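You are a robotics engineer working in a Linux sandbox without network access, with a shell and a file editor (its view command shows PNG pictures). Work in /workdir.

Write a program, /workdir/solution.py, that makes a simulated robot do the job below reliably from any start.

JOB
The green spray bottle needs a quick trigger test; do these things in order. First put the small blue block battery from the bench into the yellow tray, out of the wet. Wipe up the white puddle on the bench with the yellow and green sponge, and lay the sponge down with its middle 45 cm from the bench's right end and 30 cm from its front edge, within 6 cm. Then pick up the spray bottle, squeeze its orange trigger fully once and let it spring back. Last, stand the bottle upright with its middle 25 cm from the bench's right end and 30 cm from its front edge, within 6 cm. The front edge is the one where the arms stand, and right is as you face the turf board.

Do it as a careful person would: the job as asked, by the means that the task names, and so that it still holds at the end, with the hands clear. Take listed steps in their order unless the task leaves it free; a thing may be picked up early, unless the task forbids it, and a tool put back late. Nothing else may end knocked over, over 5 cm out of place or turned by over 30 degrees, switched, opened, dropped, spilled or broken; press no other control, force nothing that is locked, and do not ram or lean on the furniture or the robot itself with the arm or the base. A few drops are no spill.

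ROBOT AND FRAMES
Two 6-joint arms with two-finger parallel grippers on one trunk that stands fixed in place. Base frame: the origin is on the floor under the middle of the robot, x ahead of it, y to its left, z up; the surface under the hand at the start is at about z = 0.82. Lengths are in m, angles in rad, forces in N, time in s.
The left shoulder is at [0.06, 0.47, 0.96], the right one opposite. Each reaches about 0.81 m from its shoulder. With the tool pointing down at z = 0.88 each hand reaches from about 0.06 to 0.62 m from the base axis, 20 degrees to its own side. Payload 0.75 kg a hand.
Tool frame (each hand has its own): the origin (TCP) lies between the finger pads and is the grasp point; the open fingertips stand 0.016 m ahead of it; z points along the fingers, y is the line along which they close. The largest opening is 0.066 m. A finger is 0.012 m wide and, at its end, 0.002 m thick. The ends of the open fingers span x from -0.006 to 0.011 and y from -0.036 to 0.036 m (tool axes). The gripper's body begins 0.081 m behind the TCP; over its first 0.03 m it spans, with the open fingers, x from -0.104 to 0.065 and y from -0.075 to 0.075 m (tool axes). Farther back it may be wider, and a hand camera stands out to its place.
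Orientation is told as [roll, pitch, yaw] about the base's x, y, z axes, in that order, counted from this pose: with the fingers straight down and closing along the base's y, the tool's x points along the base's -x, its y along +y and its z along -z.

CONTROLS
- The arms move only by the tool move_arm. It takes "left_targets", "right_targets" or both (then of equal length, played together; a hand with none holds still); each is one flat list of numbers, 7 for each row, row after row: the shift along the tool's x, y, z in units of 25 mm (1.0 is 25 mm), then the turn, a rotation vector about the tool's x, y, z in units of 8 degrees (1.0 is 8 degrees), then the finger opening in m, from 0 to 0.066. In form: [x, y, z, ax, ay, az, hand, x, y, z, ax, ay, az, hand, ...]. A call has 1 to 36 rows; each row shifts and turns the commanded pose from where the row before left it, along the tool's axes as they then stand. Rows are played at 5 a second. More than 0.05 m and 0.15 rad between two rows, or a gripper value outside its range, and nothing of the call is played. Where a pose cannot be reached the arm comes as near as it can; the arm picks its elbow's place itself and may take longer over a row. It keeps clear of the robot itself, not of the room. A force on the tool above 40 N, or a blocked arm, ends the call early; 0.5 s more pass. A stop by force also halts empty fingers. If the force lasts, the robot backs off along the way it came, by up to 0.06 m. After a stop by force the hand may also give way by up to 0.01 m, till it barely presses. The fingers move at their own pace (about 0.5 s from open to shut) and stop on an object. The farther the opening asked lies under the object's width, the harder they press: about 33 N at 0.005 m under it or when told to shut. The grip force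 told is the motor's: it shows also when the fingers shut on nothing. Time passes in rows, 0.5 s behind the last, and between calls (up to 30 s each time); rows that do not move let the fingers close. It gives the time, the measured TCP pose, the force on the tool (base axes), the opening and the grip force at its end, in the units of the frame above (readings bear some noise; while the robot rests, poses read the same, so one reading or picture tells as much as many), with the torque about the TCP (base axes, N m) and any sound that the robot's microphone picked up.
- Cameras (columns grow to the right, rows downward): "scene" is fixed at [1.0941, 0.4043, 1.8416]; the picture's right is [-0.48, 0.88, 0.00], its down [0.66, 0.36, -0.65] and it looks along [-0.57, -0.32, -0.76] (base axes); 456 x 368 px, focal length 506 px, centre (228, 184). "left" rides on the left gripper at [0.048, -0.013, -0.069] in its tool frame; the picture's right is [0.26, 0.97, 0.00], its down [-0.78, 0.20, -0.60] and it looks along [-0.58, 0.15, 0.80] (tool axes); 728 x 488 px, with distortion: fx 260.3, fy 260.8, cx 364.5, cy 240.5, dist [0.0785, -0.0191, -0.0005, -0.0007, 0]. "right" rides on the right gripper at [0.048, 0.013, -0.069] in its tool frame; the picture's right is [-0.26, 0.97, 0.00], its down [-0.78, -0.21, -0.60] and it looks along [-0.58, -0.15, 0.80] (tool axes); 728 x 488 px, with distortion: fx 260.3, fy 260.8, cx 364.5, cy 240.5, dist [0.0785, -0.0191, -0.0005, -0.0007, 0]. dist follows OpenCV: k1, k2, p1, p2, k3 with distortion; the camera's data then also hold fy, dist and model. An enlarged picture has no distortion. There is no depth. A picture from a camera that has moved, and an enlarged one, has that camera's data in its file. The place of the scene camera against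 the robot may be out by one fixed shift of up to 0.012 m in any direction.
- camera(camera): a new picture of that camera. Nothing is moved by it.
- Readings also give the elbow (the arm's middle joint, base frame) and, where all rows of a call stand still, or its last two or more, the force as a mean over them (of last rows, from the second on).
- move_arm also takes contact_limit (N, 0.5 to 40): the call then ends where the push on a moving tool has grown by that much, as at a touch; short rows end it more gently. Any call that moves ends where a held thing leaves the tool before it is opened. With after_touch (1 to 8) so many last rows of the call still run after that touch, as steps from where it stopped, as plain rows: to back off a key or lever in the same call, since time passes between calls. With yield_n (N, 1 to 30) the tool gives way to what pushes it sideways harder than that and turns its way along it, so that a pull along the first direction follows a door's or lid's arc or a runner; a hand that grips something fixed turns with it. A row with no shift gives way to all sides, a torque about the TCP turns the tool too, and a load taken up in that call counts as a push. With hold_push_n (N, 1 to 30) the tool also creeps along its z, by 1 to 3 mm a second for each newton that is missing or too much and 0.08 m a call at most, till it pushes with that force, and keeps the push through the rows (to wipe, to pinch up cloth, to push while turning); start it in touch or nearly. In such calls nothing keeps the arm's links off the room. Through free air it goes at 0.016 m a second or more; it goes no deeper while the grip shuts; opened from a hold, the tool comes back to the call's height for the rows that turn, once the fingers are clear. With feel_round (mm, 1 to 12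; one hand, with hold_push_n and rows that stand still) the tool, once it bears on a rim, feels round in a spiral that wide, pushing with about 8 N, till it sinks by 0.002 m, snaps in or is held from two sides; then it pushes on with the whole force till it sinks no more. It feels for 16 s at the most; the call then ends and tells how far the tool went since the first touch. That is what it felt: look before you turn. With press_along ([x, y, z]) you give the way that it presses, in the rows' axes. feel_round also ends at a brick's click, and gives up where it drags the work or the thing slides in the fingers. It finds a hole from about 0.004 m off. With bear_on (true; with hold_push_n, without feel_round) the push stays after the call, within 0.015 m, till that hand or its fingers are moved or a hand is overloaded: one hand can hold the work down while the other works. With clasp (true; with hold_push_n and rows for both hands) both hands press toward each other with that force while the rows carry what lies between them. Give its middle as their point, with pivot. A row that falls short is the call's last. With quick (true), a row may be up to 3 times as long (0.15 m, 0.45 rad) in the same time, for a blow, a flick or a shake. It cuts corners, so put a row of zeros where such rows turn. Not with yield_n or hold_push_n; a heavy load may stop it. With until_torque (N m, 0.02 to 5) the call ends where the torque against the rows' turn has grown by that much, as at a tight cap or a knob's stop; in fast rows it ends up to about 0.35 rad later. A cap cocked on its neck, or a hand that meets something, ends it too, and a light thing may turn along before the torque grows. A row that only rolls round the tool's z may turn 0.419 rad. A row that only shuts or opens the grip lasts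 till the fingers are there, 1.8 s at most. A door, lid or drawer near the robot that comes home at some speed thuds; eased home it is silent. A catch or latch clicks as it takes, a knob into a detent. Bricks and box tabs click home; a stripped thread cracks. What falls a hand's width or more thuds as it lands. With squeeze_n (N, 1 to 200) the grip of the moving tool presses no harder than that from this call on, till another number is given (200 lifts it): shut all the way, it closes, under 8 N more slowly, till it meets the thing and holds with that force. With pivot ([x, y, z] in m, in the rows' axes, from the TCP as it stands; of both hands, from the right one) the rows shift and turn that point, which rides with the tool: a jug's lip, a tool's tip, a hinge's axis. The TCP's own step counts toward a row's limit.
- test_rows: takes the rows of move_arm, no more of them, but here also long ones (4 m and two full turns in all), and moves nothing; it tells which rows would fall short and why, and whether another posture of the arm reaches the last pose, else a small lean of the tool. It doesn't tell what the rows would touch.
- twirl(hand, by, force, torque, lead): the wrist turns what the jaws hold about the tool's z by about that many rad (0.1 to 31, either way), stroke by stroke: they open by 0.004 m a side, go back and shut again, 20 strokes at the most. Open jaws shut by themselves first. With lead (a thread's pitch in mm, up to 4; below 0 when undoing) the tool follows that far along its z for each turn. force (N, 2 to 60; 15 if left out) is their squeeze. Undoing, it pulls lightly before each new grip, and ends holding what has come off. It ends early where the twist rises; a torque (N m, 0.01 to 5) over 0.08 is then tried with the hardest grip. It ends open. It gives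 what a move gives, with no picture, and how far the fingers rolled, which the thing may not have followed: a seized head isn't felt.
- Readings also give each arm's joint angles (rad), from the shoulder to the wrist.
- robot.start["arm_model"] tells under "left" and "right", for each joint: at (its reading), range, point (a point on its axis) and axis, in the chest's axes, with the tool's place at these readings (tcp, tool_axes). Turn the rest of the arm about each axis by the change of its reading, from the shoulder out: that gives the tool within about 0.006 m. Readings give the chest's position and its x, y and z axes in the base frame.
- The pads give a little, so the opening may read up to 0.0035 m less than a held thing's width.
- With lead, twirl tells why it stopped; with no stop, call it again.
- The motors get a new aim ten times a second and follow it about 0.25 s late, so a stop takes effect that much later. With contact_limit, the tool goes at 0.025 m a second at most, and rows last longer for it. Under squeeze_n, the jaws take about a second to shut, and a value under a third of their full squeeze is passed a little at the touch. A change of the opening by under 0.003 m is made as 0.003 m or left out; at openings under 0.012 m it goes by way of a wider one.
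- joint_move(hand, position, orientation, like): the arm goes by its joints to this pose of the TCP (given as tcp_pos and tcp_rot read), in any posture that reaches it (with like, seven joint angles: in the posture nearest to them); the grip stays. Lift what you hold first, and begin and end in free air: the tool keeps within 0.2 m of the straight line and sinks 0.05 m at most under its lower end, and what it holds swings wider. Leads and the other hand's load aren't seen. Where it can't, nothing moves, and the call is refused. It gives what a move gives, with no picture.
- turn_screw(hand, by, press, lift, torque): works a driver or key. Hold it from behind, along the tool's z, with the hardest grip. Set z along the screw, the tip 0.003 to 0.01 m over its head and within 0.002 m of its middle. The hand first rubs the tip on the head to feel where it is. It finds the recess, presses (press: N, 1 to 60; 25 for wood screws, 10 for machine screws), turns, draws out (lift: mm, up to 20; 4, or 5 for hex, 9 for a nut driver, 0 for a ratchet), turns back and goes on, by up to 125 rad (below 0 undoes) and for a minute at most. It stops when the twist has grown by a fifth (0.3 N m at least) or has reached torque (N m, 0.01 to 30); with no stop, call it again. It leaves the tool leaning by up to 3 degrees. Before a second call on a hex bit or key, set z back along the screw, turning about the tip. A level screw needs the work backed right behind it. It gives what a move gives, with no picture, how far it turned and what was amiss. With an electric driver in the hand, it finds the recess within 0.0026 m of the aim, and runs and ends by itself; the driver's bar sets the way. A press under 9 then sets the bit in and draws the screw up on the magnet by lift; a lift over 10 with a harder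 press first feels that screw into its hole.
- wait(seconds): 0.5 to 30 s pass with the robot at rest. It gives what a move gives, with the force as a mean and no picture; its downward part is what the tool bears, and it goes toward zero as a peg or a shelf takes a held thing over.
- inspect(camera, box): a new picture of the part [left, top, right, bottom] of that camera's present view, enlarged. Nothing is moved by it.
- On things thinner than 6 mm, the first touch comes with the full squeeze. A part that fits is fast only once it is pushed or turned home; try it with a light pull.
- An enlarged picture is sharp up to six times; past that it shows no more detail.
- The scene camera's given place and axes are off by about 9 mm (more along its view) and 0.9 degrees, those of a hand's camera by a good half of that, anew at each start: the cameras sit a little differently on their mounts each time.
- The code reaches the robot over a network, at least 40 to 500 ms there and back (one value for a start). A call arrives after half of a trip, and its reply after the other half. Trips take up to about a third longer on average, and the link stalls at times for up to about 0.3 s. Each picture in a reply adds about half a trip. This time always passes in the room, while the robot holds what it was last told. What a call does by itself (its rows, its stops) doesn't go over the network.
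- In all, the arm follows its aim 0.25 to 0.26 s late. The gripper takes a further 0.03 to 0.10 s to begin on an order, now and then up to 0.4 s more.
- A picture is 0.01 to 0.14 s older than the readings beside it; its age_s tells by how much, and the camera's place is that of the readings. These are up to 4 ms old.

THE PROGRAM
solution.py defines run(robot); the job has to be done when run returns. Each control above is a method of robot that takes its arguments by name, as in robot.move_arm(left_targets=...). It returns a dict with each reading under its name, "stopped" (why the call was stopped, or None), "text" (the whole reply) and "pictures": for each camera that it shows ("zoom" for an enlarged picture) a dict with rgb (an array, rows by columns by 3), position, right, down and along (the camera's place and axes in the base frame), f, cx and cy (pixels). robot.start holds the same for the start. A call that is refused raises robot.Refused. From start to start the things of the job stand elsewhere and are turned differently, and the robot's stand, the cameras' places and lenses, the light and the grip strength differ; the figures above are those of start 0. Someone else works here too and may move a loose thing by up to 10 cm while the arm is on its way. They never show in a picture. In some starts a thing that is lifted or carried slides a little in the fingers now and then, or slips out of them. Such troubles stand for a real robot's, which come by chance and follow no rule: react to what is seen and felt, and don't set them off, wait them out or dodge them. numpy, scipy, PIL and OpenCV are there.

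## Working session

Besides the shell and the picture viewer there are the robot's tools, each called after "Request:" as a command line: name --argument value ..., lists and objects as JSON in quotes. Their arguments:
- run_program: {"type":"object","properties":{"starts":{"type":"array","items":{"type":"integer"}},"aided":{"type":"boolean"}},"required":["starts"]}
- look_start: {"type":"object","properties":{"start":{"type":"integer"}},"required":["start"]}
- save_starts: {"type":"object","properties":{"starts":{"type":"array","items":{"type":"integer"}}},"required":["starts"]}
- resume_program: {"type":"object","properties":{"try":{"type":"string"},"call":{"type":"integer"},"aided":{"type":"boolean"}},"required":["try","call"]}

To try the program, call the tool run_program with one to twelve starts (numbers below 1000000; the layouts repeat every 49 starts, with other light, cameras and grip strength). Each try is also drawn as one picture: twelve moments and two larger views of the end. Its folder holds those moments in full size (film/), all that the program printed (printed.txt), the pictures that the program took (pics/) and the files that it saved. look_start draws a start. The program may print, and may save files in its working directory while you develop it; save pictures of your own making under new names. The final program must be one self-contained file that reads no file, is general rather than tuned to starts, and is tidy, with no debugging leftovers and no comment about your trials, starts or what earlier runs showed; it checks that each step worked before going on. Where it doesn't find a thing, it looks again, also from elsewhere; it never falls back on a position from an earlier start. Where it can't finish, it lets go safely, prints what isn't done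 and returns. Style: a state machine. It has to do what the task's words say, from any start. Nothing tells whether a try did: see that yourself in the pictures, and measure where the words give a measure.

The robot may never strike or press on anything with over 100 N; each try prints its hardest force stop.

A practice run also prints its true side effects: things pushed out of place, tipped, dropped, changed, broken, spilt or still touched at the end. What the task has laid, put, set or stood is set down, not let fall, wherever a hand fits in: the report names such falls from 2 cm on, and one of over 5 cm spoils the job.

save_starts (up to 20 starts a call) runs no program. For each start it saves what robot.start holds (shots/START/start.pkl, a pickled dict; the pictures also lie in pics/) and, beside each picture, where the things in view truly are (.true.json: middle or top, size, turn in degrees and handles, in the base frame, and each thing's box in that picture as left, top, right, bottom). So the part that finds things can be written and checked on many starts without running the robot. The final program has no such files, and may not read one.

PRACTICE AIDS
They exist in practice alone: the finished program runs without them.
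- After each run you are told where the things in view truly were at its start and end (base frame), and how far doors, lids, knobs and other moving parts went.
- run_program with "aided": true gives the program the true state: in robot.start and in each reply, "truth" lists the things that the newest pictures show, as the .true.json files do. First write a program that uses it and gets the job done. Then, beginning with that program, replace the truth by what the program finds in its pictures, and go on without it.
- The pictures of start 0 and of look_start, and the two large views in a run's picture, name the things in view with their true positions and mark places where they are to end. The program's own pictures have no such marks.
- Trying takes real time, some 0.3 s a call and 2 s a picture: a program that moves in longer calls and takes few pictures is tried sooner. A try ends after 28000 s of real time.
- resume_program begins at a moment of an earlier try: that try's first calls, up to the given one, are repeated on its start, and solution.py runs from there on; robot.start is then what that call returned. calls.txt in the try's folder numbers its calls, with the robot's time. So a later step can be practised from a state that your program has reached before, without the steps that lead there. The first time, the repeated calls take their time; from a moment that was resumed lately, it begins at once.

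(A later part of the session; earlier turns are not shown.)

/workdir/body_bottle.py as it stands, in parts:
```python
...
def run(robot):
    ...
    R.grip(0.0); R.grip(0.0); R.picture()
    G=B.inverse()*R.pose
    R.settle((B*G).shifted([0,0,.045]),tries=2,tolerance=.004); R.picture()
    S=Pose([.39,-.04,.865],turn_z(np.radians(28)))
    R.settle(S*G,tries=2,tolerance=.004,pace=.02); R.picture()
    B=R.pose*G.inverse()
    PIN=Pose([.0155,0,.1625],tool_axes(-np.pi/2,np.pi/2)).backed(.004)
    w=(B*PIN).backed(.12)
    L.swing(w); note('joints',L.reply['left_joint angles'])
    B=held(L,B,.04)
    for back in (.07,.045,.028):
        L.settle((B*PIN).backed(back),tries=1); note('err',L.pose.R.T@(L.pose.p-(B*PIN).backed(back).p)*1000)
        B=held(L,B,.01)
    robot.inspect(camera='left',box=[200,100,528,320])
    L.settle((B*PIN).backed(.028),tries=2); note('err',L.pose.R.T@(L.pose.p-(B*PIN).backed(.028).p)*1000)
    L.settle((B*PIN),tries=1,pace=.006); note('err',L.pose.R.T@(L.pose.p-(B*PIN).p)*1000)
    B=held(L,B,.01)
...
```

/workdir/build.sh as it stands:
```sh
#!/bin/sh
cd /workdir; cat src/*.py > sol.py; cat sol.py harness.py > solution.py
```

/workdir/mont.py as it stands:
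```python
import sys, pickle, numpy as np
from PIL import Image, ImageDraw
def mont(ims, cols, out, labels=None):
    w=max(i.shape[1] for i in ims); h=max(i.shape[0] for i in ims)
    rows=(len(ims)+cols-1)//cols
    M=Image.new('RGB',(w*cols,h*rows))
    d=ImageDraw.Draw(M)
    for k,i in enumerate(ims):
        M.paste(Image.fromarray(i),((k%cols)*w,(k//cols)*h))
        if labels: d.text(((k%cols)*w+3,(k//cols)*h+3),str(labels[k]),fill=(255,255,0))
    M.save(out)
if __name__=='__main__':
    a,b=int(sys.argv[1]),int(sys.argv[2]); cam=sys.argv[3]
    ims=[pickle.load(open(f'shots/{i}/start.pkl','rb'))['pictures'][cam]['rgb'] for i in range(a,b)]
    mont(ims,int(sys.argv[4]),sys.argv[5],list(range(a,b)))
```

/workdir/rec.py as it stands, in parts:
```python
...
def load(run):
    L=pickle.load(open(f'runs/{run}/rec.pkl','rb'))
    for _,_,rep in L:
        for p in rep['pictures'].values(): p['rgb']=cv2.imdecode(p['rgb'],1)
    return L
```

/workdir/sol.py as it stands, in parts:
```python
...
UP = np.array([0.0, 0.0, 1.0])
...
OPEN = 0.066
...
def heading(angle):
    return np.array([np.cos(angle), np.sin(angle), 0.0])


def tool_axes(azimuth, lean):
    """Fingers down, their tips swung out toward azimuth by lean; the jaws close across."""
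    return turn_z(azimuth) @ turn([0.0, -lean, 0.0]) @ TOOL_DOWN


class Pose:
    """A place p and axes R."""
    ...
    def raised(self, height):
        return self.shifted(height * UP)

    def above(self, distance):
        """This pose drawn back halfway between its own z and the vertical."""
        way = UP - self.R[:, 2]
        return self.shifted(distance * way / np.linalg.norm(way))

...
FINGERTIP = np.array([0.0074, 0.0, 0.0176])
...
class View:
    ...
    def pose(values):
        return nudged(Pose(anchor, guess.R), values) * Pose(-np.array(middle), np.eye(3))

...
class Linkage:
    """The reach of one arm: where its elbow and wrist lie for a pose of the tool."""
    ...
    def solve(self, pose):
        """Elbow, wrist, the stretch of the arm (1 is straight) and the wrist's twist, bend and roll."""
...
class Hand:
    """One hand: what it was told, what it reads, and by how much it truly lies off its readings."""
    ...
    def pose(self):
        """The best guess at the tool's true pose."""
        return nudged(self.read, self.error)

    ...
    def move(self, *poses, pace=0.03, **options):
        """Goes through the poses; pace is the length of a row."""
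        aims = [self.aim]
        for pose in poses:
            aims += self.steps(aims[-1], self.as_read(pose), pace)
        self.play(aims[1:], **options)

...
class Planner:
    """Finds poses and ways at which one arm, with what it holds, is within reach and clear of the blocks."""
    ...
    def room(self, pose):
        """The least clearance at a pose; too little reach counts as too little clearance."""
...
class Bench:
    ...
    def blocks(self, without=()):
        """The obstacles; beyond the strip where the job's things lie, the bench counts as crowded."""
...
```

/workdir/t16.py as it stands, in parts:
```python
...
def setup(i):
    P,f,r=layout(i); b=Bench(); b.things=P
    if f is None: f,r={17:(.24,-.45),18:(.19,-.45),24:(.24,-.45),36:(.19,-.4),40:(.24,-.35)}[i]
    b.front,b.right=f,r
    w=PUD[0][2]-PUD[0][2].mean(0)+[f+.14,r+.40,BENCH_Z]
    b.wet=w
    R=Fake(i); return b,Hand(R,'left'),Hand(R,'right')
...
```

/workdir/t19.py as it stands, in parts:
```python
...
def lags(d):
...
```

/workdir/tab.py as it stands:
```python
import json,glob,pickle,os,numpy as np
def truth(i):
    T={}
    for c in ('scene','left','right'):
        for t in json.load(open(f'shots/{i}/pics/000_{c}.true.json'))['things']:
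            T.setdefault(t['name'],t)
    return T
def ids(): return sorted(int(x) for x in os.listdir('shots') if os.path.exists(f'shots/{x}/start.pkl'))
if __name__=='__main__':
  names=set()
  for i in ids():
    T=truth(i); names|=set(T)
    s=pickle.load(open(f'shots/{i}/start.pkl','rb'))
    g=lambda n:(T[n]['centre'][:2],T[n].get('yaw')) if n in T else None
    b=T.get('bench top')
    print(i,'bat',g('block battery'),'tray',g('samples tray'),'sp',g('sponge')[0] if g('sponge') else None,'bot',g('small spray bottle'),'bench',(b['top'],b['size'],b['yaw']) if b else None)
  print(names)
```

```bash
cd /workdir; cat > t20.py <<'E'
from t19 import *
import sys
d='runs/'+sys.argv[1]
L=pickle.load(open(d+'/rec.pkl','rb'))
o={r[0]:r for r in lags(d)}
for n,(name,kw,rep) in enumerate(L):
    if not int(sys.argv[2])<=n<=int(sys.argv[3]): continue
    if n in o:
        r=o[n]; print(n,r[1][0],len(kw[r[1]+'_targets'])//7,'q',r[2][[1,3]],'aim-read',(1000*(r[6].p-r[5].p)).round(),'lag',(1000*r[3]).round(),rep['stopped'] or '', 'other', rep[('left' if r[1]=='right' else 'right')+'_tcp_pos'])
    elif name=='move_arm': print(n,'STOP',list(kw)[0],rep['stopped'],rep['left_tcp_pos'],rep['right_tcp_pos'],[l for l in rep['text'].split('\n') if 'reach' in l])
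    elif name!='camera': print(n,name)
E
python3 t20.py 016_start6 0 125
```

```text
0 start
1 l 10 q [-0.55   1.885] aim-read [-3.  2. -1.] lag [  9. -14.  11. -13.   1.   7.]  other [0.332, -0.1226, 1.0458]
2 r 8 q [-0.407  1.84 ] aim-read [-2. -0. -1.] lag [11. -6.  8. -7. -2. 12.]  other [0.2726, 0.3987, 1.1205]
4 r 8 q [0.178 1.087] aim-read [ 4.  1. -3.] lag [-1. 15. -9. -6. -1.  1.]  other [0.272, 0.3991, 1.1203]
6 r 6 q [0.541 0.62 ] aim-read [-1.  2. -3.] lag [ 5.  8. -2. -2. -1. -3.]  other [0.2717, 0.3992, 1.12]
8 r 11 q [-0.555  1.897] aim-read [-3. -3.  1.] lag [-0. -9.  1. -8. 12.  3.]  other [0.2713, 0.3994, 1.12]
9 l 7 q [-0.087  1.531] aim-read [ 1. -5. -2.] lag [  9.  21. -15.  -3.   5.   2.]  other [0.2725, -0.398, 1.1183]
11 l 9 q [0.559 0.754] aim-read [ 0.  1. -0.] lag [  1.  -1.   2. -10.  -0.   4.]  other [0.2721, -0.3982, 1.1179]
13 l 6 q [0.684 0.866] aim-read [ 1.  1. -5.] lag [  1.  11.  -1. -10.  -3.   8.]  other [0.2717, -0.3984, 1.1179]
15 l 11 q [0.838 0.822] aim-read [ 3. -3. -0.] lag [  2.  10. -12. -11. -11.   8.]  other [0.2713, -0.3986, 1.1178]
17 l 9 q [1.035 0.642] aim-read [-1. -0. -2.] lag [  2.  -5.  17.  -3. -15.  -6.]  other [0.2711, -0.3987, 1.1176]
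19 l 8 q [1.11  0.583] aim-read [ 2.  3. -2.] lag [ -5. -16.  43.  -6. -38.   0.]  other [0.2709, -0.3988, 1.1176]
20 STOP left_targets stopped in row 3 (left hand): the force on the tool passed its limit at 40 N (the readings are from after the stop); the commanded pose is now the measured one [0.5828, -0.009, 0.8421] [0.2709, -0.3988, 1.1176] []
21 l 3 q [1.107 0.592] aim-read [ 0.  0. -0.] lag [ 0. -1.  2. -2. -1.  1.]  other [0.2708, -0.3988, 1.1176]
22 l 6 q [0.965 0.731] aim-read [-1. -0. 18.] lag [  1. -35.  14.   2.   3.   1.]  other [0.2708, -0.3988, 1.1175]
23 l 19 q [-0.586  1.932] aim-read [ 1. -2.  5.] lag [ 22.  13. -25. -18.  20.  21.]  other [0.2708, -0.3988, 1.1175]
24 r 5 q [-0.429  1.869] aim-read [0. 1. 3.] lag [  7.   8. -15.  -5.  15.  -1.]  other [0.2696, 0.4033, 1.116]
26 r 8 q [0.23  1.206] aim-read [1. 2. 2.] lag [  3.   7. -17.  -4.   7.   9.]  other [0.2694, 0.4034, 1.1165]
28 r 6 q [0.536 0.649] aim-read [-2.  0. -1.] lag [ 4. -8. 16. -0. -6.  0.]  other [0.2693, 0.4033, 1.1168]
30 r 11 q [-0.545  1.899] aim-read [-4. -3.  2.] lag [ -2. -18.   6.  -7.   8.   3.]  other [0.2692, 0.4036, 1.1173]
31 l 7 q [-0.129  1.6  ] aim-read [ 2. -5. -2.] lag [  2.  34. -29.   6.  20.  -7.]  other [0.2725, -0.3985, 1.1151]
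33 l 9 q [0.503 0.834] aim-read [ 3. -2. -6.] lag [  4.  34. -37.  -7.  26.   7.]  other [0.2721, -0.3987, 1.1147]
35 l 9 q [0.806 0.869] aim-read [ 1. -5. -6.] lag [  4.  28. -31.   1.   5.  -2.]  other [0.272, -0.3988, 1.1144]
37 l 9 q [0.986 0.709] aim-read [-3. -1. -9.] lag [ 3. 13. -2.  2.  5. -3.]  other [0.2718, -0.3989, 1.1143]
39 l 10 q [1.087 0.616] aim-read [-0.  2. -9.] lag [-3. 12.  2.  8. -2. -8.]  other [0.2716, -0.399, 1.1144]
40 l 3 q [1.087 0.614] aim-read [ -2.   2. -11.] lag [ -2.  11.   9.  12.   1. -10.]  other [0.2715, -0.399, 1.1144]
41 l 3 q [1.094 0.602] aim-read [ -2.   2. -11.] lag [ -2.   6.  22.   6. -18.  -2.]  other [0.2712, -0.3991, 1.1145]
42 l 3 q [1.1   0.592] aim-read [ -2.   3. -12.] lag [ -2.   1.  31.   0. -19.  -1.]  other [0.2712, -0.3991, 1.1146]
43 l 6 q [1.082 0.527] aim-read [ 1. -3. 22.] lag [ -0. -34.   5.   8.  -4.  -6.]  other [0.2711, -0.3991, 1.1146]
45 STOP left_targets stopped in row 2 (left hand): the force on the tool passed its limit at 40 N (the readings are from after the stop); the commanded pose is now the measured one [0.582, -0.0066, 0.8824] [0.271, -0.3991, 1.1147] []
46 l 2 q [1.056 0.602] aim-read [1. 1. 1.] lag [ -5.  -6.   9.  15.  -7. -12.]  other [0.271, -0.3991, 1.1146]
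48 l 4 q [1.059 0.646] aim-read [2. 2. 1.] lag [-4. -6.  9.  2. -6.  4.]  other [0.271, -0.3991, 1.1146]
49 l 4 q [1.072 0.649] aim-read [ 1.  3. -6.] lag [-4.  4.  9. -4. -9.  0.]  other [0.271, -0.3991, 1.1146]
50 l 3 q [1.073 0.649] aim-read [ -0.   3. -11.] lag [ -5.   7.  19.   9. -18. -15.]  other [0.2709, -0.3991, 1.1145]
51 l 4 q [1.077 0.646] aim-read [ -3.   3. -15.] lag [ -2.   8.  27.  10. -15. -10.]  other [0.2709, -0.3991, 1.1145]
52 l 3 q [1.077 0.646] aim-read [ -3.   3. -15.] lag [ -3.   7.  30.  18. -16. -14.]  other [0.2709, -0.3991, 1.1145]
53 l 10 q [1.052 0.438] aim-read [ 1. -0. 17.] lag [ -2. -24.  -1.   3.  -2.   1.]  other [0.2709, -0.3991, 1.1145]
55 l 19 q [-0.564  1.911] aim-read [-1.  1.  3.] lag [  2.  -1. -10.  -5.  14.   2.]  other [0.2709, -0.3991, 1.1145]
56 r 5 q [-0.428  1.866] aim-read [-1.  1.  2.] lag [10.  2. -7. -6.  9.  2.]  other [0.2719, 0.4006, 1.1168]
58 r 8 q [0.236 1.203] aim-read [ 3. -1.  3.] lag [-3. -4. -2. -6. -7.  4.]  other [0.2716, 0.4008, 1.1167]
60 r 6 q [0.524 0.681] aim-read [-4.  2.  1.] lag [10. -6.  6. -2. -4.  7.]  other [0.2715, 0.4008, 1.1167]
62 r 11 q [-0.543  1.906] aim-read [-4. -4.  3.] lag [ -3. -23.   5.  -8.   6.   1.]  other [0.2712, 0.4009, 1.1167]
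63 l 7 q [-0.11  1.59] aim-read [ 2. -1.  1.] lag [ -7.  15. -21.   5.  18. -13.]  other [0.2724, -0.398, 1.1125]
65 l 9 q [0.52 0.82] aim-read [ 4.  1. -1.] lag [ -4.  27. -44.  -2.  24.   0.]  other [0.272, -0.3982, 1.1122]
67 l 9 q [0.817 0.867] aim-read [ 2. -3.  0.] lag [  1.  11. -18.   4.   0.  -3.]  other [0.2716, -0.3986, 1.1122]
69 l 9 q [1.009 0.716] aim-read [-1. -2. -2.] lag [ -1.   4.  -2.  13.  -4. -13.]  other [0.2714, -0.3987, 1.1122]
71 l 7 q [1.082 0.642] aim-read [ 1.  1. -7.] lag [ -4.   7.   8.   8. -16. -11.]  other [0.2712, -0.3988, 1.1122]
72 l 3 q [1.089 0.63 ] aim-read [ 1.  3. -6.] lag [ -5.   1.  16.   6. -14. -12.]  other [0.2712, -0.3989, 1.1123]
73 l 3 q [1.091 0.63 ] aim-read [ 1.  3. -6.] lag [ -5.   0.  16.   6. -10. -12.]  other [0.2711, -0.3989, 1.1123]
74 STOP left_targets stopped in row 5 (left hand): the force on the tool passed its limit at 40 N (the readings are from after the stop); the commanded pose is now the measured one [0.5833, -0.0055, 0.8436] [0.2709, -0.399, 1.1123] []
75 l 2 q [1.082 0.623] aim-read [ 3. -2. 22.] lag [ -2. -33.   4.   2.  -5.  -3.]  other [0.2709, -0.399, 1.1122]
77 STOP left_targets stopped in row 3 (left hand): the force on the tool passed its limit at 40 N (the readings are from after the stop); the commanded pose is now the measured one [0.5825, -0.0058, 0.8483] [0.2708, -0.399, 1.1122] []
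78 STOP left_targets stopped in row 1 (left hand): the force on the tool passed its limit at 40 N (the readings are from after the stop); the commanded pose is now the measured one [0.5812, -0.0024, 0.8441] [0.2708, -0.3989, 1.1122] []
79 STOP left_targets stopped in row 2 (left hand): the force on the tool passed its limit at 40 N (the readings are from after the stop); the commanded pose is now the measured one [0.5782, 0.0002, 0.8422] [0.2708, -0.3989, 1.1122] []
80 STOP left_targets stopped in row 2 (left hand): the force on the tool passed its limit at 40 N (the readings are from after the stop); the commanded pose is now the measured one [0.5761, 0.0028, 0.8409] [0.2708, -0.3989, 1.1121] []
81 l 2 q [1.    0.787] aim-read [ 2. -2. 20.] lag [ -1. -34.   9.   5.  -5.  -5.]  other [0.2708, -0.3989, 1.1121]
83 l 3 q [0.995 0.784] aim-read [ 2. -1. 22.] lag [ -1. -35.   8.   2.  -1.  -1.]  other [0.2708, -0.3989, 1.1121]
84 l 5 q [0.993 0.796] aim-read [ -1.   2. -11.] lag [-1. 13.  6.  4. -4.  2.]  other [0.2708, -0.3989, 1.1121]
85 l 3 q [0.995 0.796] aim-read [ -2.   2. -11.] lag [-1. 12.  7.  3. -4.  5.]  other [0.2708, -0.3989, 1.1121]
86 l 9 q [0.949 0.639] aim-read [ 1. -1. 21.] lag [ -1. -33.   7.   7.  -8.  -3.]  other [0.2707, -0.3989, 1.1122]
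88 l 18 q [-0.579  1.922] aim-read [-1.  0.  3.] lag [ 10.   8. -16. -11.  20.   6.]  other [0.2707, -0.3989, 1.1122]
89 r 5 q [-0.419  1.861] aim-read [-1. -0.  3.] lag [  9.  -4.  -7. -10.   6.   0.]  other [0.2709, 0.4017, 1.1176]
91 r 8 q [0.239 1.204] aim-read [ 4. -1.  7.] lag [ -3.  -5. -13.  -8.  -7.   5.]  other [0.2705, 0.4019, 1.1174]
93 r 6 q [0.534 0.675] aim-read [-3.  0.  7.] lag [  9.  -8. -10. -10.   5.   3.]  other [0.2702, 0.402, 1.1172]
95 r 11 q [-0.532  1.904] aim-read [-6. -6.  7.] lag [-11. -33.   0.  -8.  16.  -2.]  other [0.2699, 0.4021, 1.1172]
96 l 7 q [-0.138  1.604] aim-read [ 5. -6. -3.] lag [ -6.  39. -31.   8.  14. -16.]  other [0.2736, -0.3953, 1.1106]
98 l 9 q [0.511 0.813] aim-read [ 4. -1. -7.] lag [  1.  27. -22.  -8.  10.   5.]  other [0.2733, -0.3957, 1.1105]
100 l 9 q [0.841 0.761] aim-read [ 0. -5. -8.] lag [  5.  24. -18.   1.  -5.  -1.]  other [0.2729, -0.3961, 1.1108]
102 l 10 q [1.026 0.613] aim-read [-2. -0. -9.] lag [ 0.  8. 10.  9. -7. -8.]  other [0.2728, -0.3962, 1.1109]
104 l 4 q [0.955 0.648] aim-read [-0.  2. 18.] lag [ -1. -41.  26.  -1.  -5.  -0.]  other [0.2726, -0.3962, 1.1109]
105 STOP left_targets stopped in row 2 (left hand): the force on the tool passed its limit at 40 N (the readings are from after the stop); the commanded pose is now the measured one [0.5577, 0.0208, 0.9093] [0.2726, -0.3963, 1.1109] []
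106 l 3 q [0.918 0.688] aim-read [-0.  0.  0.] lag [ 0. -4.  7. -0. -5.  0.]  other [0.2726, -0.3963, 1.1109]
107 l 5 q [0.873 0.674] aim-read [ 1.  0. 32.] lag [ -1. -54.  12.  -0.  -7.   3.]  other [0.2725, -0.3963, 1.1108]
108 l 17 q [-0.564  1.911] aim-read [-3.  1.  2.] lag [ 4. -4. -4. -5. 16.  4.]  other [0.2725, -0.3962, 1.1107]
109 r 5 q [-0.407  1.866] aim-read [-3. -2.  7.] lag [ 14. -20.  -8. -14.  12.  12.]  other [0.2743, 0.4015, 1.1168]
111 r 8 q [0.264 1.182] aim-read [-2. -3. 10.] lag [  1. -33.  17. -12. -15.   9.]  other [0.2739, 0.4016, 1.1163]
113 r 6 q [0.546 0.66 ] aim-read [-4. -3.  8.] lag [  8. -30.  24. -16.  -8.   1.]  other [0.2739, 0.4015, 1.1159]
115 r 11 q [-0.522  1.901] aim-read [-9. -6.  7.] lag [ -8. -48.  11.  -6.   6.  -2.]  other [0.2735, 0.4016, 1.1158]
116 l 7 q [-0.115  1.599] aim-read [ 2. -4.  2.] lag [ -1.  20. -27.   2.  16.  -8.]  other [0.2751, -0.3963, 1.1096]
118 l 9 q [0.524 0.822] aim-read [3. 1. 0.] lag [ -2.  20. -35.  -7.  20.   2.]  other [0.2747, -0.3965, 1.1095]
120 l 10 q [-0.565  1.92 ] aim-read [-4.  0.  2.] lag [11. -5. -7. -9. 18.  7.]  other [0.2744, -0.3964, 1.1094]
121 r 18 q [0.824 0.906] aim-read [ 3. -3. 18.] lag [ -4. -29.   2.  -7.  -0.  -8.]  other [0.2744, 0.4012, 1.1139]
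123 r 7 q [1.016 0.733] aim-read [ 2. -3. 17.] lag [ -3. -45.  41. -11. -22.  -1.]  other [0.274, 0.4013, 1.1135]
125 r 4 q [1.094 0.597] aim-read [ 1. -8. -2.] lag [ -8. -42.  92.  -4. -56. -22.]  other [0.2735, 0.4013, 1.1132]
```

```bash
cd /workdir; cat t16.py dev.py; python3 t19.py | head -14
```

```text
from dev import *
from multiprocessing import Pool
PUD=pickle.load(open('puddles.pkl','rb'))
class Fake:
    def __init__(s,i): s.start=start(i)
def azl(g): return f"az{np.degrees(np.arctan2(-g.R[0,1],g.R[1,1])):.0f} ln{np.degrees(np.arccos(-g.R[2,2])):.0f}"
def setup(i):
    P,f,r=layout(i); b=Bench(); b.things=P
    if f is None: f,r={17:(.24,-.45),18:(.19,-.45),24:(.24,-.45),36:(.19,-.4),40:(.24,-.35)}[i]
    b.front,b.right=f,r
    w=PUD[0][2]-PUD[0][2].mean(0)+[f+.14,r+.40,BENCH_Z]
    b.wet=w
    R=Fake(i); return b,Hand(R,'left'),Hand(R,'right')
def tray_room(b,i):
    T=truth(i); g=b.things['tray'](TRAY_GRID); bl=[]
    for n,t in T.items():
        if n.startswith('barbed'):
            s=np.array(t['size'])/2; bl.append(block(Pose(t['centre'],turn_z(np.radians(t['yaw']))),-s*[1,.7,1],s*[1,.7,1]))
    taken=distance(g.reshape(-1,3),bl).reshape(g.shape[:2])<0 if bl else np.zeros(g.shape[:2],bool)
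    b.tray_room=.002*cv2.distanceTransform((~taken).astype('u1'),cv2.DIST_L2,5)
def one(i):
    b,L,R=setup(i); tray_room(b,i); o=[f'{i:2d}']; t0=time.process_time(); ts=[]
    def lap():
        nonlocal t0; ts.append(time.process_time()-t0); t0=time.process_time()
    c=plan_battery(b,L); lap()
    if c:
        g,w=c.result; o.append(f'bat {c.cost:.0f} {azl(g)}')
        t=plan_tray(b,L,g,w); o.append('tray NONE' if not t else f'tray {t.cost:.0f} {azl(t.result)}')
    else:
        c=plan_battery(b,R); o.append('bat NONE' if not c else f'bat RIGHT {c.cost:.0f} {azl(c.result[0])}')
    lap(); del b.things['battery']
    c=plan_sponge(b,L); lap()
    if c:
        g=c.result[-1]; w=plan_strokes(b,L,g); l=plan_goal(b,L,'sponge',g)
        o.append(f'| sp {c.cost:.0f} {azl(g)} wipe {w.cost:.0f} lay {l.cost:.0f}')
    else: o.append('| sp NONE')
    lap(); b.things['sponge']=Pose.on_bench(*b.goal('sponge'),-.7)
    def serves(g):
        s=plan_squeeze(b,R,L,g); l=s and plan_goal(b,R,'bottle',g); return l and Choice(s.cost+l.cost,None)
    c=plan_bottle(b,R,serves); lap()
    if c: o.append(f'| bot {c.cost:.0f} {azl(c.result)}')
    else: o.append('| bot NONE')
    return ' '.join(o)+' '+str(np.round(ts,1).tolist())
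if __name__=='__main__':
    print(os.cpu_count())
    with Pool(min(8,os.cpu_count())) as p:
        for l in p.imap(one,[i for i in ids() if i<49 or i==79]): print(l,flush=True)
import pickle, json, os, sys, time, numpy as np, cv2
import sol
from sol import *
from mont import mont
from tab import truth, ids
np.set_printoptions(precision=4,suppress=True,linewidth=170)
def start(i): return pickle.load(open(f'shots/{i}/start.pkl','rb'))
def tcp(r,h): return Pose(r[h+'_tcp_pos'],Rotation.from_euler('xyz',r[h+'_tcp_rot']).as_matrix()@TOOL_DOWN)
def draw(im,view,shape,rel,col=(255,0,255),k=1):
    for _,_,at,_ in outline_points(view,shape,rel):
        for u,v in at:
            x,y=int(round((u+.5)*k-.5)),int(round((v+.5)*k-.5))
            if 0<=y<im.shape[0] and 0<=x<im.shape[1]: im[y:y+(1 if k<2 else 2),x:x+(1 if k<2 else 2)]=col
def img(view,k=1,gamma=1):
    im=(255*(np.clip(view.rgb,0,255)/255)**gamma).astype('u1')
    return cv2.resize(im,None,fx=k,fy=k,interpolation=cv2.INTER_CUBIC) if k!=1 else im
def true_poses(T):
    P={}
    for n,k in (('block battery','battery'),('samples tray','tray'),('sponge','sponge'),('small spray bottle','bottle')):
        if n not in T: continue
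        t=T[n]; x,y=t['centre'][:2]
        if k=='sponge':
            c=np.array(t['corners'])[:,:2]; e=[c[1]-c[0]+c[2]-c[3],c[2]-c[1]+c[3]-c[0]]; e=max(e,key=np.linalg.norm); yaw=np.arctan2(e[1],e[0])
        else: yaw=np.radians(t['yaw']+{'battery':90,'tray':0,'bottle':180}[k])
        if k=='bottle': x,y=np.array([x,y])-0.0095*heading(yaw)[:2]
        P[k]=Pose.on_bench(x,y,yaw)
    return P
SH={'battery':BATTERY,'tray':TRAY,'sponge':SPONGE,'bottle':BOTTLE}
def calib(v,tool,opening=OPEN):
    m=tool.inverse()*v.camera
    pl=lambda x: Pose(m.p+x[:3],turn(x[3:])@m.R).inverse()
    sh=fingers(opening)[::2]
    x,sc,n=fit_edges(v,sh,pl,[.005]*3+[.006]*3,(30,20,12,6,4,4))
    return pl(x).inverse(),sc
def true_tool(v,tool,mount,P,opening=OPEN,x0=None):
    """arm error from the true things"""
    v.hide(fingers(opening),mount.inverse(),3)
    shape=[(c,P[k](pts)) for k in P for c,pts in SH[k]]
    pl=lambda x:(Pose(tool.p+x[:3],turn(x[3:])@tool.R)*mount).inverse()
    x,sc,n=fit_edges(v,shape,pl,[.008]*3+[.06]*3,(35,30,25,20,12,8,6,4,4),x0)
    return x,sc,n,shape,pl(x)
def layout(i):
    T=truth(i); P=true_poses(T)
    if 'bench top' not in T: return P,None,None
    b=T['bench top']['top']; return P,b[0]-.375,b[1]-.77
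015_start4 l  | j0 k66 b0.13 r0.64 T[-0.9,1.4] | j1 k83 b0.36 r2.02 T[-4.7,3.8] | j2 k220 b-0.31 r2.65 T[-5.6,4.7] | j4 k10 b-0.43 r2.13 T[-3.8,3.4]
015_start4 r  | j0 k14 b-0.07 r0.47 T[-0.7,0.9] | j1 k43 b-1.11 r2.71 T[-5.8,2.0] | j2 k415 b0.24 r2.93 T[-9.1,5.7] | j4 k-107 b-0.37 r3.17 T[-5.0,4.8]
016_start0 l  | j0 k64 b0.16 r0.80 T[-1.0,1.6] | j1 k77 b0.79 r2.19 T[-4.7,4.7] | j2 k199 b-0.53 r2.97 T[-6.0,5.2] | j4 k-36 b-0.22 r2.26 T[-4.6,3.4]
016_start0 r  | j0 k50 b-0.03 r0.73 T[-1.1,1.3] | j1 k39 b-0.89 r2.68 T[-6.3,2.8] | j2 k315 b1.11 r3.46 T[-7.0,5.2] | j4 k-81 b0.31 r3.28 T[-5.3,4.5]
016_start1 l  | j0 k3 b-0.21 r0.74 T[-1.8,0.7] | j1 k93 b0.38 r1.94 T[-3.8,5.0] | j2 k271 b-0.54 r2.09 T[-5.4,3.5] | j4 k-11 b-0.92 r1.94 T[-3.5,2.1]
016_start1 r  | j0 k-13 b0.28 r0.31 T[-0.2,0.8] | j1 k-87 b-0.86 r1.37 T[-3.7,0.6] | j2 k449 b0.42 r2.54 T[-6.8,4.2] | j4 k210 b-2.89 r2.89 T[-5.1,2.7]
016_start2 l  | j0 k97 b-0.05 r0.60 T[-1.1,1.0] | j1 k74 b0.43 r2.35 T[-5.1,4.1] | j2 k348 b0.53 r2.29 T[-6.2,5.2] | j4 k-84 b-0.47 r2.29 T[-4.1,3.2]
016_start2 r  | j0 k13 b0.02 r0.60 T[-1.0,1.2] | j1 k-19 b-2.07 r1.90 T[-4.7,0.5] | j2 k305 b-1.00 r3.62 T[-8.1,6.0] | j4 k-165 b-0.55 r3.48 T[-4.9,5.6]
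016_start3 l  | j0 k110 b0.02 r0.61 T[-1.2,1.6] | j1 k100 b0.48 r1.97 T[-4.7,4.8] | j2 k160 b-0.45 r2.61 T[-5.8,4.0] | j4 k-10 b-0.48 r1.87 T[-4.5,2.2]
016_start3 r  | j0 k16 b-0.17 r0.57 T[-1.0,0.5] | j1 k39 b-1.00 r2.37 T[-5.6,2.3] | j2 k365 b0.92 r1.73 T[-7.8,4.2] | j4 k-205 b-0.86 r2.73 T[-5.1,4.3]
016_start5 l  | j0 k4 b0.02 r0.30 T[-0.4,0.5] | j1 k-66 b-0.82 r1.17 T[-3.7,0.6] | j2 k246 b0.17 r3.77 T[-7.0,5.0] | j4 k13 b-0.46 r3.36 T[-5.4,3.5]
016_start5 r  | j0 k7 b-0.22 r0.42 T[-0.9,0.5] | j1 k-46 b-0.49 r0.82 T[-2.8,0.4] | j2 k220 b1.10 r3.49 T[-6.1,4.1] | j4 k92 b-1.47 r3.02 T[-4.6,2.9]
016_start6 l  | j0 k4 b0.11 r0.53 T[-0.6,1.1] | j1 k-4 b-1.14 r2.69 T[-5.2,3.8] | j2 k93 b-1.95 r4.47 T[-7.4,6.1] | j4 k28 b-1.58 r3.58 T[-5.8,5.1]
016_start6 r  | j0 k6 b-0.32 r0.52 T[-1.3,0.4] | j1 k-8 b-0.79 r1.71 T[-3.4,2.8] | j2 k3 b-0.78 r4.59 T[-6.0,5.7] | j4 k0 b-0.47 r3.62 T[-4.9,5.3]
```

```bash
cd /workdir; cat > t21.py <<'E'
from t19 import *
for d in ['015_start4','016_start0','016_start2','016_start3','016_start6']:
    o=lags('runs/'+d); L=pickle.load(open('runs/'+d+'/rec.pkl','rb')); s=L[0][2]
    chest=Pose(s['chest position'],np.array(s['chest axes']).T)
    for h in ('left','right'):
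        lk=Linkage(s['arm_model'][h],chest); X=[];Y=[]
        for n,hh,q,lag,tau,rd,aim,rep in o:
            if hh!=h or q[5]<.3 or (d=='016_start6' and (h=='right' or n>100)): continue
            w=lk.solve(rd)[1]-lk.shoulder; u=w/np.linalg.norm(w)
            F=np.array(rep[h+'_ft_force']); X.append([lag[1],lag[2],lag[4],1]); Y.append(F@u*.303*np.sin(q[3]/2))
        if len(X)<8: continue
        X=np.array(X);Y=np.array(Y); c=np.linalg.lstsq(X,Y,rcond=None)[0]
        print(d,h,len(Y),c.round(1),'res',np.std(Y-X@c).round(2),'range',Y.min().round(1),Y.max().round(1))
o=lags('runs/016_start6')
for n,hh,q,lag,tau,rd,aim,rep in o:
    if hh=='left' and q[3]<.8 and n<108:
        lk=Linkage(s['arm_model'][hh],chest); w=lk.solve(rd)[1]-lk.shoulder; u=w/np.linalg.norm(w);F=np.array(rep[hh+'_ft_force'])
        print(n,q[[1,3]],(1000*lag).round(),'Fr',(F@u).round(1),'|F|',np.linalg.norm(F).round(1),'tau',(F@u*.303*np.sin(q[3]/2)).round(2),rep['left_ft_torque'])
E
python3 t21.py
```

```text
015_start4 left 81 [-63.9 181.8 137.3  -0.3] res 1.38 range -3.7 4.3
015_start4 right 25 [-48.8 234.2  98.8   0.3] res 1.56 range -4.8 4.5
016_start0 left 86 [-22.9 205.9 167.4  -0.1] res 1.73 range -3.8 4.1
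016_start0 right 36 [-54.9 255.8 216.9  -0.2] res 1.35 range -4.8 4.5
016_start2 left 60 [-52.5 274.6 168.2   0.5] res 1.17 range -4.4 4.5
016_start2 right 25 [-102.9  163.2  302.3   -0.6] res 1.54 range -4.6 4.1
016_start3 left 61 [-42.3 144.1  96.3  -0. ] res 1.56 range -3.5 3.9
016_start3 right 25 [-36.7 193.9  38.3   0.7] res 0.98 range -4.2 4.4
016_start6 left 44 [-72.1  99.2 154.8  -0.8] res 1.53 range -3.8 4.4
11 [0.559 0.754] [  1.  -1.   2. -10.  -0.   4.] Fr -31.9 |F| 32.1 tau -3.56 [-0.15, -0.35, -0.03]
17 [1.035 0.642] [  2.  -5.  17.  -3. -15.  -6.] Fr -37.3 |F| 37.5 tau -3.56 [-0.27, -0.36, -0.08]
19 [1.11  0.583] [ -5. -16.  43.  -6. -38.   0.] Fr -18.5 |F| 19.0 tau -1.61 [0.31, 0.33, 0.11]
21 [1.107 0.592] [ 0. -1.  2. -2. -1.  1.] Fr -2.0 |F| 2.2 tau -0.17 [0.09, -0.03, -0.02]
22 [0.965 0.731] [  1. -35.  14.   2.   3.   1.] Fr 36.2 |F| 37.1 tau 3.92 [-0.31, -0.21, -0.08]
37 [0.986 0.709] [ 3. 13. -2.  2.  5. -3.] Fr -36.4 |F| 36.5 tau -3.83 [-0.26, -0.36, -0.03]
39 [1.087 0.616] [-3. 12.  2.  8. -2. -8.] Fr -22.8 |F| 23.0 tau -2.1 [-0.03, 0.0, 0.02]
40 [1.087 0.614] [ -2.  11.   9.  12.   1. -10.] Fr -1.3 |F| 3.7 tau -0.12 [-0.1, -0.11, -0.05]
41 [1.094 0.602] [ -2.   6.  22.   6. -18.  -2.] Fr -14.7 |F| 15.4 tau -1.32 [0.37, 0.29, 0.05]
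42 [1.1   0.592] [ -2.   1.  31.   0. -19.  -1.] Fr -36.5 |F| 36.6 tau -3.23 [-0.23, -0.39, -0.04]
43 [1.082 0.527] [ -0. -34.   5.   8.  -4.  -6.] Fr 15.9 |F| 17.6 tau 1.25 [-0.04, -0.13, 0.01]
46 [1.056 0.602] [ -5.  -6.   9.  15.  -7. -12.] Fr 17.0 |F| 17.1 tau 1.53 [0.4, 0.28, 0.01]
48 [1.059 0.646] [-4. -6.  9.  2. -6.  4.] Fr 15.6 |F| 15.8 tau 1.5 [0.35, 0.29, -0.06]
49 [1.072 0.649] [-4.  4.  9. -4. -9.  0.] Fr -38.2 |F| 38.6 tau -3.69 [-0.2, -0.29, 0.04]
50 [1.073 0.649] [ -5.   7.  19.   9. -18. -15.] Fr -27.0 |F| 28.1 tau -2.6 [0.14, 0.47, 0.0]
51 [1.077 0.646] [ -2.   8.  27.  10. -15. -10.] Fr 11.3 |F| 14.5 tau 1.08 [0.53, 0.46, 0.01]
52 [1.077 0.646] [ -3.   7.  30.  18. -16. -14.] Fr -10.2 |F| 10.3 tau -0.98 [-0.11, -0.02, 0.0]
53 [1.052 0.438] [ -2. -24.  -1.   3.  -2.   1.] Fr -19.4 |F| 19.6 tau -1.28 [-0.33, -0.26, -0.05]
69 [1.009 0.716] [ -1.   4.  -2.  13.  -4. -13.] Fr -35.6 |F| 35.8 tau -3.78 [-0.22, -0.33, 0.02]
71 [1.082 0.642] [ -4.   7.   8.   8. -16. -11.] Fr -33.5 |F| 34.6 tau -3.2 [0.33, 0.44, 0.11]
72 [1.089 0.63 ] [ -5.   1.  16.   6. -14. -12.] Fr -8.2 |F| 10.8 tau -0.77 [0.26, 0.48, -0.02]
73 [1.091 0.63 ] [ -5.   0.  16.   6. -10. -12.] Fr 2.2 |F| 6.6 tau 0.2 [0.46, 0.49, -0.01]
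75 [1.082 0.623] [ -2. -33.   4.   2.  -5.  -3.] Fr -9.2 |F| 11.8 tau -0.85 [-0.21, -0.36, 0.0]
81 [1.    0.787] [ -1. -34.   9.   5.  -5.  -5.] Fr 38.3 |F| 39.1 tau 4.45 [0.28, 0.39, 0.02]
83 [0.995 0.784] [ -1. -35.   8.   2.  -1.  -1.] Fr 36.9 |F| 37.7 tau 4.27 [0.38, 0.27, -0.02]
84 [0.993 0.796] [-1. 13.  6.  4. -4.  2.] Fr -14.8 |F| 15.0 tau -1.74 [-0.3, -0.21, 0.0]
85 [0.995 0.796] [-1. 12.  7.  3. -4.  5.] Fr -6.0 |F| 6.2 tau -0.71 [-0.11, 0.02, -0.04]
86 [0.949 0.639] [ -1. -33.   7.   7.  -8.  -3.] Fr -9.9 |F| 12.6 tau -0.95 [-0.21, -0.36, 0.02]
100 [0.841 0.761] [  5.  24. -18.   1.  -5.  -1.] Fr -30.4 |F| 30.7 tau -3.42 [0.33, 0.25, 0.03]
102 [1.026 0.613] [ 0.  8. 10.  9. -7. -8.] Fr -38.0 |F| 38.3 tau -3.48 [-0.34, -0.34, 0.06]
104 [0.955 0.648] [ -1. -41.  26.  -1.  -5.  -0.] Fr 36.5 |F| 37.5 tau 3.52 [-0.24, -0.3, 0.05]
106 [0.918 0.688] [ 0. -4.  7. -0. -5.  0.] Fr -34.2 |F| 34.5 tau -3.5 [-0.3, -0.21, -0.02]
107 [0.873 0.674] [ -1. -54.  12.  -0.  -7.   3.] Fr -5.5 |F| 9.8 tau -0.55 [-0.33, -0.26, 0.05]
```

```bash
cd /workdir; ./build.sh; cat > t22.py <<'E'
from t16 import *
def grips(az,skews,leans):
    for azimuth, skew, lean in product(az, skews, leans):
        axes = tool_axes(np.radians(azimuth + skew), np.radians(lean))
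        place = -axes @ [0.0025, 0.0, 0.011]
        place[2] = 0.004 - (axes @ FINGERTIP)[2]
        yield Pose(place, axes)
def one(i):
    b,L,R=setup(i); bat=b.things['battery']; o=[]
    for h in (L,R):
        for skews,leans in (((0,8,-8,16,-16),range(0,50,5)),((0,8,-8,16,-16,24,-24),range(0,55,5))):
            best=9
            for az,op in (((0,180),.05),((90,-90),OPEN)):
                P=Planner(h,b.blocks(['battery']),op)
                for g in sorted(grips(az,skews,leans),key=lambda g:h.linkage.solve(bat*g)[2]):
                    if min(P.room(bat*g),P.room((bat*g).above(.08)))>.004: best=min(best,h.linkage.solve(bat*g)[2]); break
            o.append(best)
    bt=b.things['bottle']
    return f'{i:2d} bat {bat.p[:2].round(2)} L {o[0]:.3f} {o[1]:.3f} R {o[2]:.3f} {o[3]:.3f} | bottle {bt.p[:2].round(2)} {np.degrees(bt.yaw):.0f} dR {np.linalg.norm((bt.p-R.linkage.shoulder)[:2]):.3f} | tray {b.things["tray"].p[:2].round(2)} sponge {b.things["sponge"].p[:2].round(2)} f {b.front:.2f} r {b.right:.2f}'
with Pool(2) as p:
    for l in p.imap(one,[i for i in ids() if i<49 or i==79]): print(l,flush=True)
E
python3 t22.py
```

```text
 0 bat [0.63 0.06] L 0.926 0.898 R 9.000 9.000 | bottle [ 0.37 -0.11] -14 dR 0.473 | tray [0.56 0.26] sponge [0.42 0.25] f 0.24 r -0.40
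 1 bat [0.57 0.2 ] L 0.822 0.781 R 9.000 9.000 | bottle [ 0.46 -0.25] -137 dR 0.457 | tray [0.52 0.31] sponge [0.28 0.14] f 0.24 r -0.40
 2 bat [0.59 0.16] L 0.794 0.776 R 9.000 9.000 | bottle [ 0.29 -0.2 ] -170 dR 0.356 | tray [0.56 0.32] sponge [0.4 0.2] f 0.24 r -0.40
 3 bat [0.65 0.14] L 0.872 0.854 R 9.000 9.000 | bottle [ 0.33 -0.16] 86 dR 0.406 | tray [0.58 0.44] sponge [0.36 0.33] f 0.24 r -0.30
 4 bat [0.51 0.03] L 0.796 0.785 R 9.000 9.000 | bottle [ 0.28 -0.22] 7 dR 0.331 | tray [0.57 0.2 ] sponge [0.32 0.14] f 0.24 r -0.45
 5 bat [ 0.56 -0.02] L 0.932 0.898 R 9.000 9.000 | bottle [ 0.36 -0.15] 165 dR 0.435 | tray [0.52 0.26] sponge [0.32 0.2 ] f 0.19 r -0.40
 6 bat [ 0.58 -0.  ] L 0.924 0.903 R 0.930 0.910 | bottle [ 0.38 -0.12] -178 dR 0.474 | tray [0.58 0.31] sponge [0.36 0.22] f 0.24 r -0.40
 7 bat [ 0.6  -0.02] L 0.966 0.945 R 9.000 9.000 | bottle [ 0.39 -0.18] -113 dR 0.434 | tray [0.59 0.37] sponge [0.37 0.2 ] f 0.29 r -0.40
 8 bat [0.45 0.18] L 0.629 0.629 R 9.000 9.000 | bottle [ 0.25 -0.25] -21 dR 0.293 | tray [0.44 0.32] sponge [0.34 0.12] f 0.19 r -0.40
 9 bat [0.49 0.14] L 0.671 0.639 R 9.000 9.000 | bottle [ 0.35 -0.12] -82 dR 0.457 | tray [0.55 0.3 ] sponge [0.37 0.27] f 0.24 r -0.35
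10 bat [ 0.58 -0.03] L 0.948 0.923 R 0.884 0.864 | bottle [ 0.43 -0.26] 180 dR 0.421 | tray [0.59 0.34] sponge [0.44 0.28] f 0.24 r -0.40
11 bat [0.61 0.12] L 0.836 0.836 R 9.000 9.000 | bottle [ 0.29 -0.08] -87 dR 0.454 | tray [0.56 0.28] sponge [0.28 0.16] f 0.24 r -0.40
12 bat [0.55 0.  ] L 0.893 0.861 R 0.900 0.870 | bottle [ 0.29 -0.08] 111 dR 0.452 | tray [0.46 0.37] sponge [0.37 0.21] f 0.19 r -0.35
13 bat [ 0.6  -0.06] L 9.000 0.985 R 9.000 9.000 | bottle [ 0.38 -0.22] 132 dR 0.401 | tray [0.51 0.23] sponge [0.29 0.12] f 0.24 r -0.50
14 bat [ 0.66 -0.1 ] L 9.000 9.000 R 9.000 0.947 | bottle [ 0.3  -0.25] 177 dR 0.328 | tray [0.54 0.26] sponge [0.32 0.13] f 0.24 r -0.50
15 bat [0.49 0.14] L 0.717 0.680 R 9.000 0.982 | bottle [ 0.44 -0.2 ] 126 dR 0.467 | tray [0.56 0.27] sponge [0.32 0.17] f 0.24 r -0.40
16 bat [0.52 0.11] L 0.731 0.711 R 9.000 9.000 | bottle [ 0.33 -0.22] 97 dR 0.370 | tray [0.59 0.24] sponge [0.3 0.2] f 0.24 r -0.40
17 bat [ 0.52 -0.09] L 0.963 0.933 R 0.818 0.777 | bottle [ 0.45 -0.28] 174 dR 0.428 | tray [0.51 0.28] sponge [0.41 0.1 ] f 0.24 r -0.45
18 bat [ 0.53 -0.01] L 0.889 0.856 R 0.865 0.832 | bottle [ 0.25 -0.15] 73 dR 0.373 | tray [0.48 0.31] sponge [0.3  0.12] f 0.19 r -0.45
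19 bat [0.61 0.1 ] L 0.861 0.840 R 9.000 9.000 | bottle [ 0.34 -0.2 ] 127 dR 0.392 | tray [0.54 0.3 ] sponge [0.35 0.25] f 0.24 r -0.40
20 bat [ 0.58 -0.06] L 0.984 0.961 R 0.865 0.845 | bottle [ 0.28 -0.26] -99 dR 0.301 | tray [0.58 0.25] sponge [0.44 0.09] f 0.24 r -0.50
21 bat [0.62 0.18] L 0.805 0.784 R 9.000 9.000 | bottle [ 0.4  -0.11] -8 dR 0.492 | tray [0.64 0.38] sponge [0.36 0.18] f 0.29 r -0.35
22 bat [0.51 0.  ] L 0.833 0.816 R 0.835 0.818 | bottle [ 0.33 -0.29] -173 dR 0.323 | tray [0.52 0.26] sponge [0.29 0.14] f 0.24 r -0.45
23 bat [0.63 0.1 ] L 0.894 0.864 R 9.000 9.000 | bottle [ 0.28 -0.04] -95 dR 0.481 | tray [0.58 0.38] sponge [0.37 0.32] f 0.24 r -0.35
24 bat [ 0.54 -0.08] L 0.961 0.940 R 0.789 0.777 | bottle [ 0.45 -0.33] -50 dR 0.419 | tray [0.55 0.3 ] sponge [0.3  0.15] f 0.24 r -0.45
25 bat [0.6 0.1] L 0.901 0.891 R 9.000 9.000 | bottle [ 0.31 -0.16] 125 dR 0.401 | tray [0.46 0.21] sponge [0.3  0.25] f 0.19 r -0.40
26 bat [0.62 0.1 ] L 0.880 0.872 R 9.000 9.000 | bottle [ 0.35 -0.24] -150 dR 0.371 | tray [0.55 0.25] sponge [0.37 0.2 ] f 0.24 r -0.35
27 bat [0.63 0.05] L 0.965 0.949 R 9.000 9.000 | bottle [ 0.38 -0.23] 151 dR 0.401 | tray [0.54 0.22] sponge [0.28 0.21] f 0.24 r -0.40
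28 bat [ 0.44 -0.06] L 0.849 0.829 R 9.000 9.000 | bottle [ 0.37 -0.14] -175 dR 0.450 | tray [0.51 0.26] sponge [0.32 0.26] f 0.19 r -0.40
29 bat [ 0.55 -0.05] L 0.934 0.912 R 9.000 9.000 | bottle [ 0.42 -0.11] -104 dR 0.510 | tray [0.54 0.36] sponge [0.46 0.14] f 0.24 r -0.40
31 bat [ 0.57 -0.03] L 0.958 0.925 R 9.000 0.897 | bottle [ 0.29 -0.21] -84 dR 0.349 | tray [0.53 0.25] sponge [0.31 0.06] f 0.24 r -0.45
32 bat [0.63 0.07] L 0.910 0.888 R 9.000 9.000 | bottle [ 0.46 -0.22] -113 dR 0.467 | tray [0.51 0.34] sponge [0.28 0.12] f 0.24 r -0.40
33 bat [0.54 0.  ] L 0.866 0.852 R 9.000 0.981 | bottle [ 0.32 -0.25] 43 dR 0.344 | tray [0.58 0.28] sponge [0.38 0.24] f 0.24 r -0.45
34 bat [0.64 0.11] L 0.903 0.869 R 9.000 9.000 | bottle [ 0.49 -0.07] -67 dR 0.590 | tray [0.57 0.34] sponge [0.41 0.31] f 0.29 r -0.35
35 bat [ 0.62 -0.12] L 9.000 9.000 R 0.963 0.895 | bottle [ 0.46 -0.21] 81 dR 0.479 | tray [0.63 0.27] sponge [0.35 0.07] f 0.29 r -0.45
36 bat [0.51 0.03] L 0.801 0.789 R 9.000 0.864 | bottle [ 0.32 -0.28] 127 dR 0.324 | tray [0.44 0.26] sponge [0.25 0.22] f 0.19 r -0.40
37 bat [ 0.66 -0.1 ] L 9.000 9.000 R 9.000 0.959 | bottle [ 0.27 -0.29] 31 dR 0.280 | tray [0.48 0.21] sponge [0.28 0.06] f 0.24 r -0.50
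38 bat [0.57 0.02] L 0.879 0.864 R 0.936 0.911 | bottle [ 0.37 -0.28] -140 dR 0.367 | tray [0.53 0.32] sponge [0.34 0.17] f 0.24 r -0.40
39 bat [0.65 0.08] L 0.959 0.924 R 9.000 9.000 | bottle [ 0.45 -0.15] -131 dR 0.506 | tray [0.54 0.34] sponge [0.33 0.22] f 0.29 r -0.40
40 bat [0.63 0.12] L 0.859 0.843 R 9.000 9.000 | bottle [ 0.28 -0.1 ] -20 dR 0.433 | tray [0.56 0.37] sponge [0.44 0.18] f 0.24 r -0.35
41 bat [ 0.54 -0.03] L 0.911 0.881 R 0.926 0.913 | bottle [ 0.42 -0.14] 99 dR 0.487 | tray [0.62 0.26] sponge [0.47 0.24] f 0.29 r -0.40
42 bat [ 0.54 -0.04] L 0.936 0.901 R 0.891 0.877 | bottle [ 0.39 -0.17] -93 dR 0.450 | tray [0.48 0.16] sponge [0.32 0.13] f 0.19 r -0.45
43 bat [ 0.49 -0.05] L 0.873 0.852 R 0.824 0.824 | bottle [ 0.32 -0.24] 152 dR 0.342 | tray [0.49 0.34] sponge [0.29 0.19] f 0.24 r -0.40
44 bat [0.56 0.11] L 0.785 0.775 R 9.000 9.000 | bottle [ 0.28 -0.23] 162 dR 0.321 | tray [0.55 0.28] sponge [0.4  0.22] f 0.19 r -0.40
45 bat [0.54 0.08] L 0.808 0.773 R 9.000 0.974 | bottle [ 0.4  -0.11] -140 dR 0.497 | tray [0.54 0.35] sponge [0.35 0.17] f 0.24 r -0.40
46 bat [0.61 0.18] L 0.790 0.781 R 9.000 9.000 | bottle [ 0.35 -0.07] -148 dR 0.490 | tray [0.55 0.38] sponge [0.37 0.3 ] f 0.24 r -0.35
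47 bat [0.65 0.1 ] L 0.953 0.953 R 9.000 9.000 | bottle [ 0.51 -0.22] 111 dR 0.511 | tray [0.57 0.23] sponge [0.4  0.28] f 0.29 r -0.40
48 bat [0.62 0.23] L 0.773 0.764 R 9.000 9.000 | bottle [ 0.43 -0.09] -98 dR 0.532 | tray [0.52 0.4 ] sponge [0.32 0.23] f 0.24 r -0.35
79 bat [0.5  0.06] L 0.767 0.746 R 0.925 0.916 | bottle [ 0.35 -0.27] 30 dR 0.347 | tray [0.5  0.26] sponge [0.37 0.09] f 0.24 r -0.45
```

```bash
cd /workdir; cat > body_far.py <<'E'
def run(robot):
    h=Hand(robot,'left'); r=Hand(robot,'right'); lk=h.linkage
    def at(q3,rise=0.25,b=-0.6):
        L=(lk.upper+lk.fore)*np.cos(q3/2)
        R=tool_axes(b,0.75); w=lk.shoulder+L*(np.cos(rise)*heading(b)+np.sin(rise)*UP)
        return Pose(w+lk.hand*R[:,2],R)
    def rep(t):
        q=h.reply['left_joint angles']; w=lk.solve(h.read)[1]-lk.shoulder; F=np.array(h.reply['left_ft_force'])@w/np.linalg.norm(w)
        print(t,'q',round(q[1],3),round(q[3],3),'Fr %.1f'%F,'tau %.2f'%(F*.303*np.sin(q[3]/2)),'STOP' if h.reply['stopped'] else '', h.reply['time'])
    def tr(t,f,*a,**k):
        try: f(*a,**k)
        except (Setback,robot.Refused) as e:
            if 'force' not in str(e): print(e)
        rep(t)
    r.move(r.pose.raised(.05)); r.move(Pose([.27,-.4,1.12],r.pose.R))
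    tr('go',h.move,at(1.1))
    for k in range(2):
        tr('joint out',h.swing,at(.45)); tr('joint in',h.swing,at(1.1))
    tr('fast out',h.move,at(.45),pace=.03); tr('fast in',h.move,at(1.1),pace=.03)
    tr('go',h.swing,at(1.1))
    for k in range(4): tr('slow out',h.move,at(.45),pace=.004)
    for k in range(6): tr('slow in',h.move,at(1.1),pace=.004)
    tr('go',h.swing,at(.9))
    # elbow only: rise changes by half of the elbow's change
    q3,rise=.9,.15
    tr('go',h.move,at(q3,rise),pace=.01)
    for k in range(8):
        q3-=.06; rise+=.045; tr('up/out',h.move,at(q3,rise),pace=.01)
        if k%2: rise-=.09; q3+=.01; tr('down',h.move,at(q3,rise),pace=.01)
    for k in range(6):
        rise+=.06; q3-=.01; tr('up',h.move,at(q3,rise),pace=.01)
        q3+=.08; rise-=.06; tr('down/in',h.move,at(q3,rise),pace=.01)
    for k in range(3):
        tr('go',h.swing,at(.9)); 
        tr('out',h.move,at(.45),pace=.004,**[dict(yield_n=30),dict(contact_limit=40),dict(quick=True)][k])
        tr('in',h.move,at(.9),pace=.004,**[dict(yield_n=30),dict(contact_limit=40),dict(quick=True)][k])
E
cat sol.py body_far.py > solution.py
```

```text
(no output)
```

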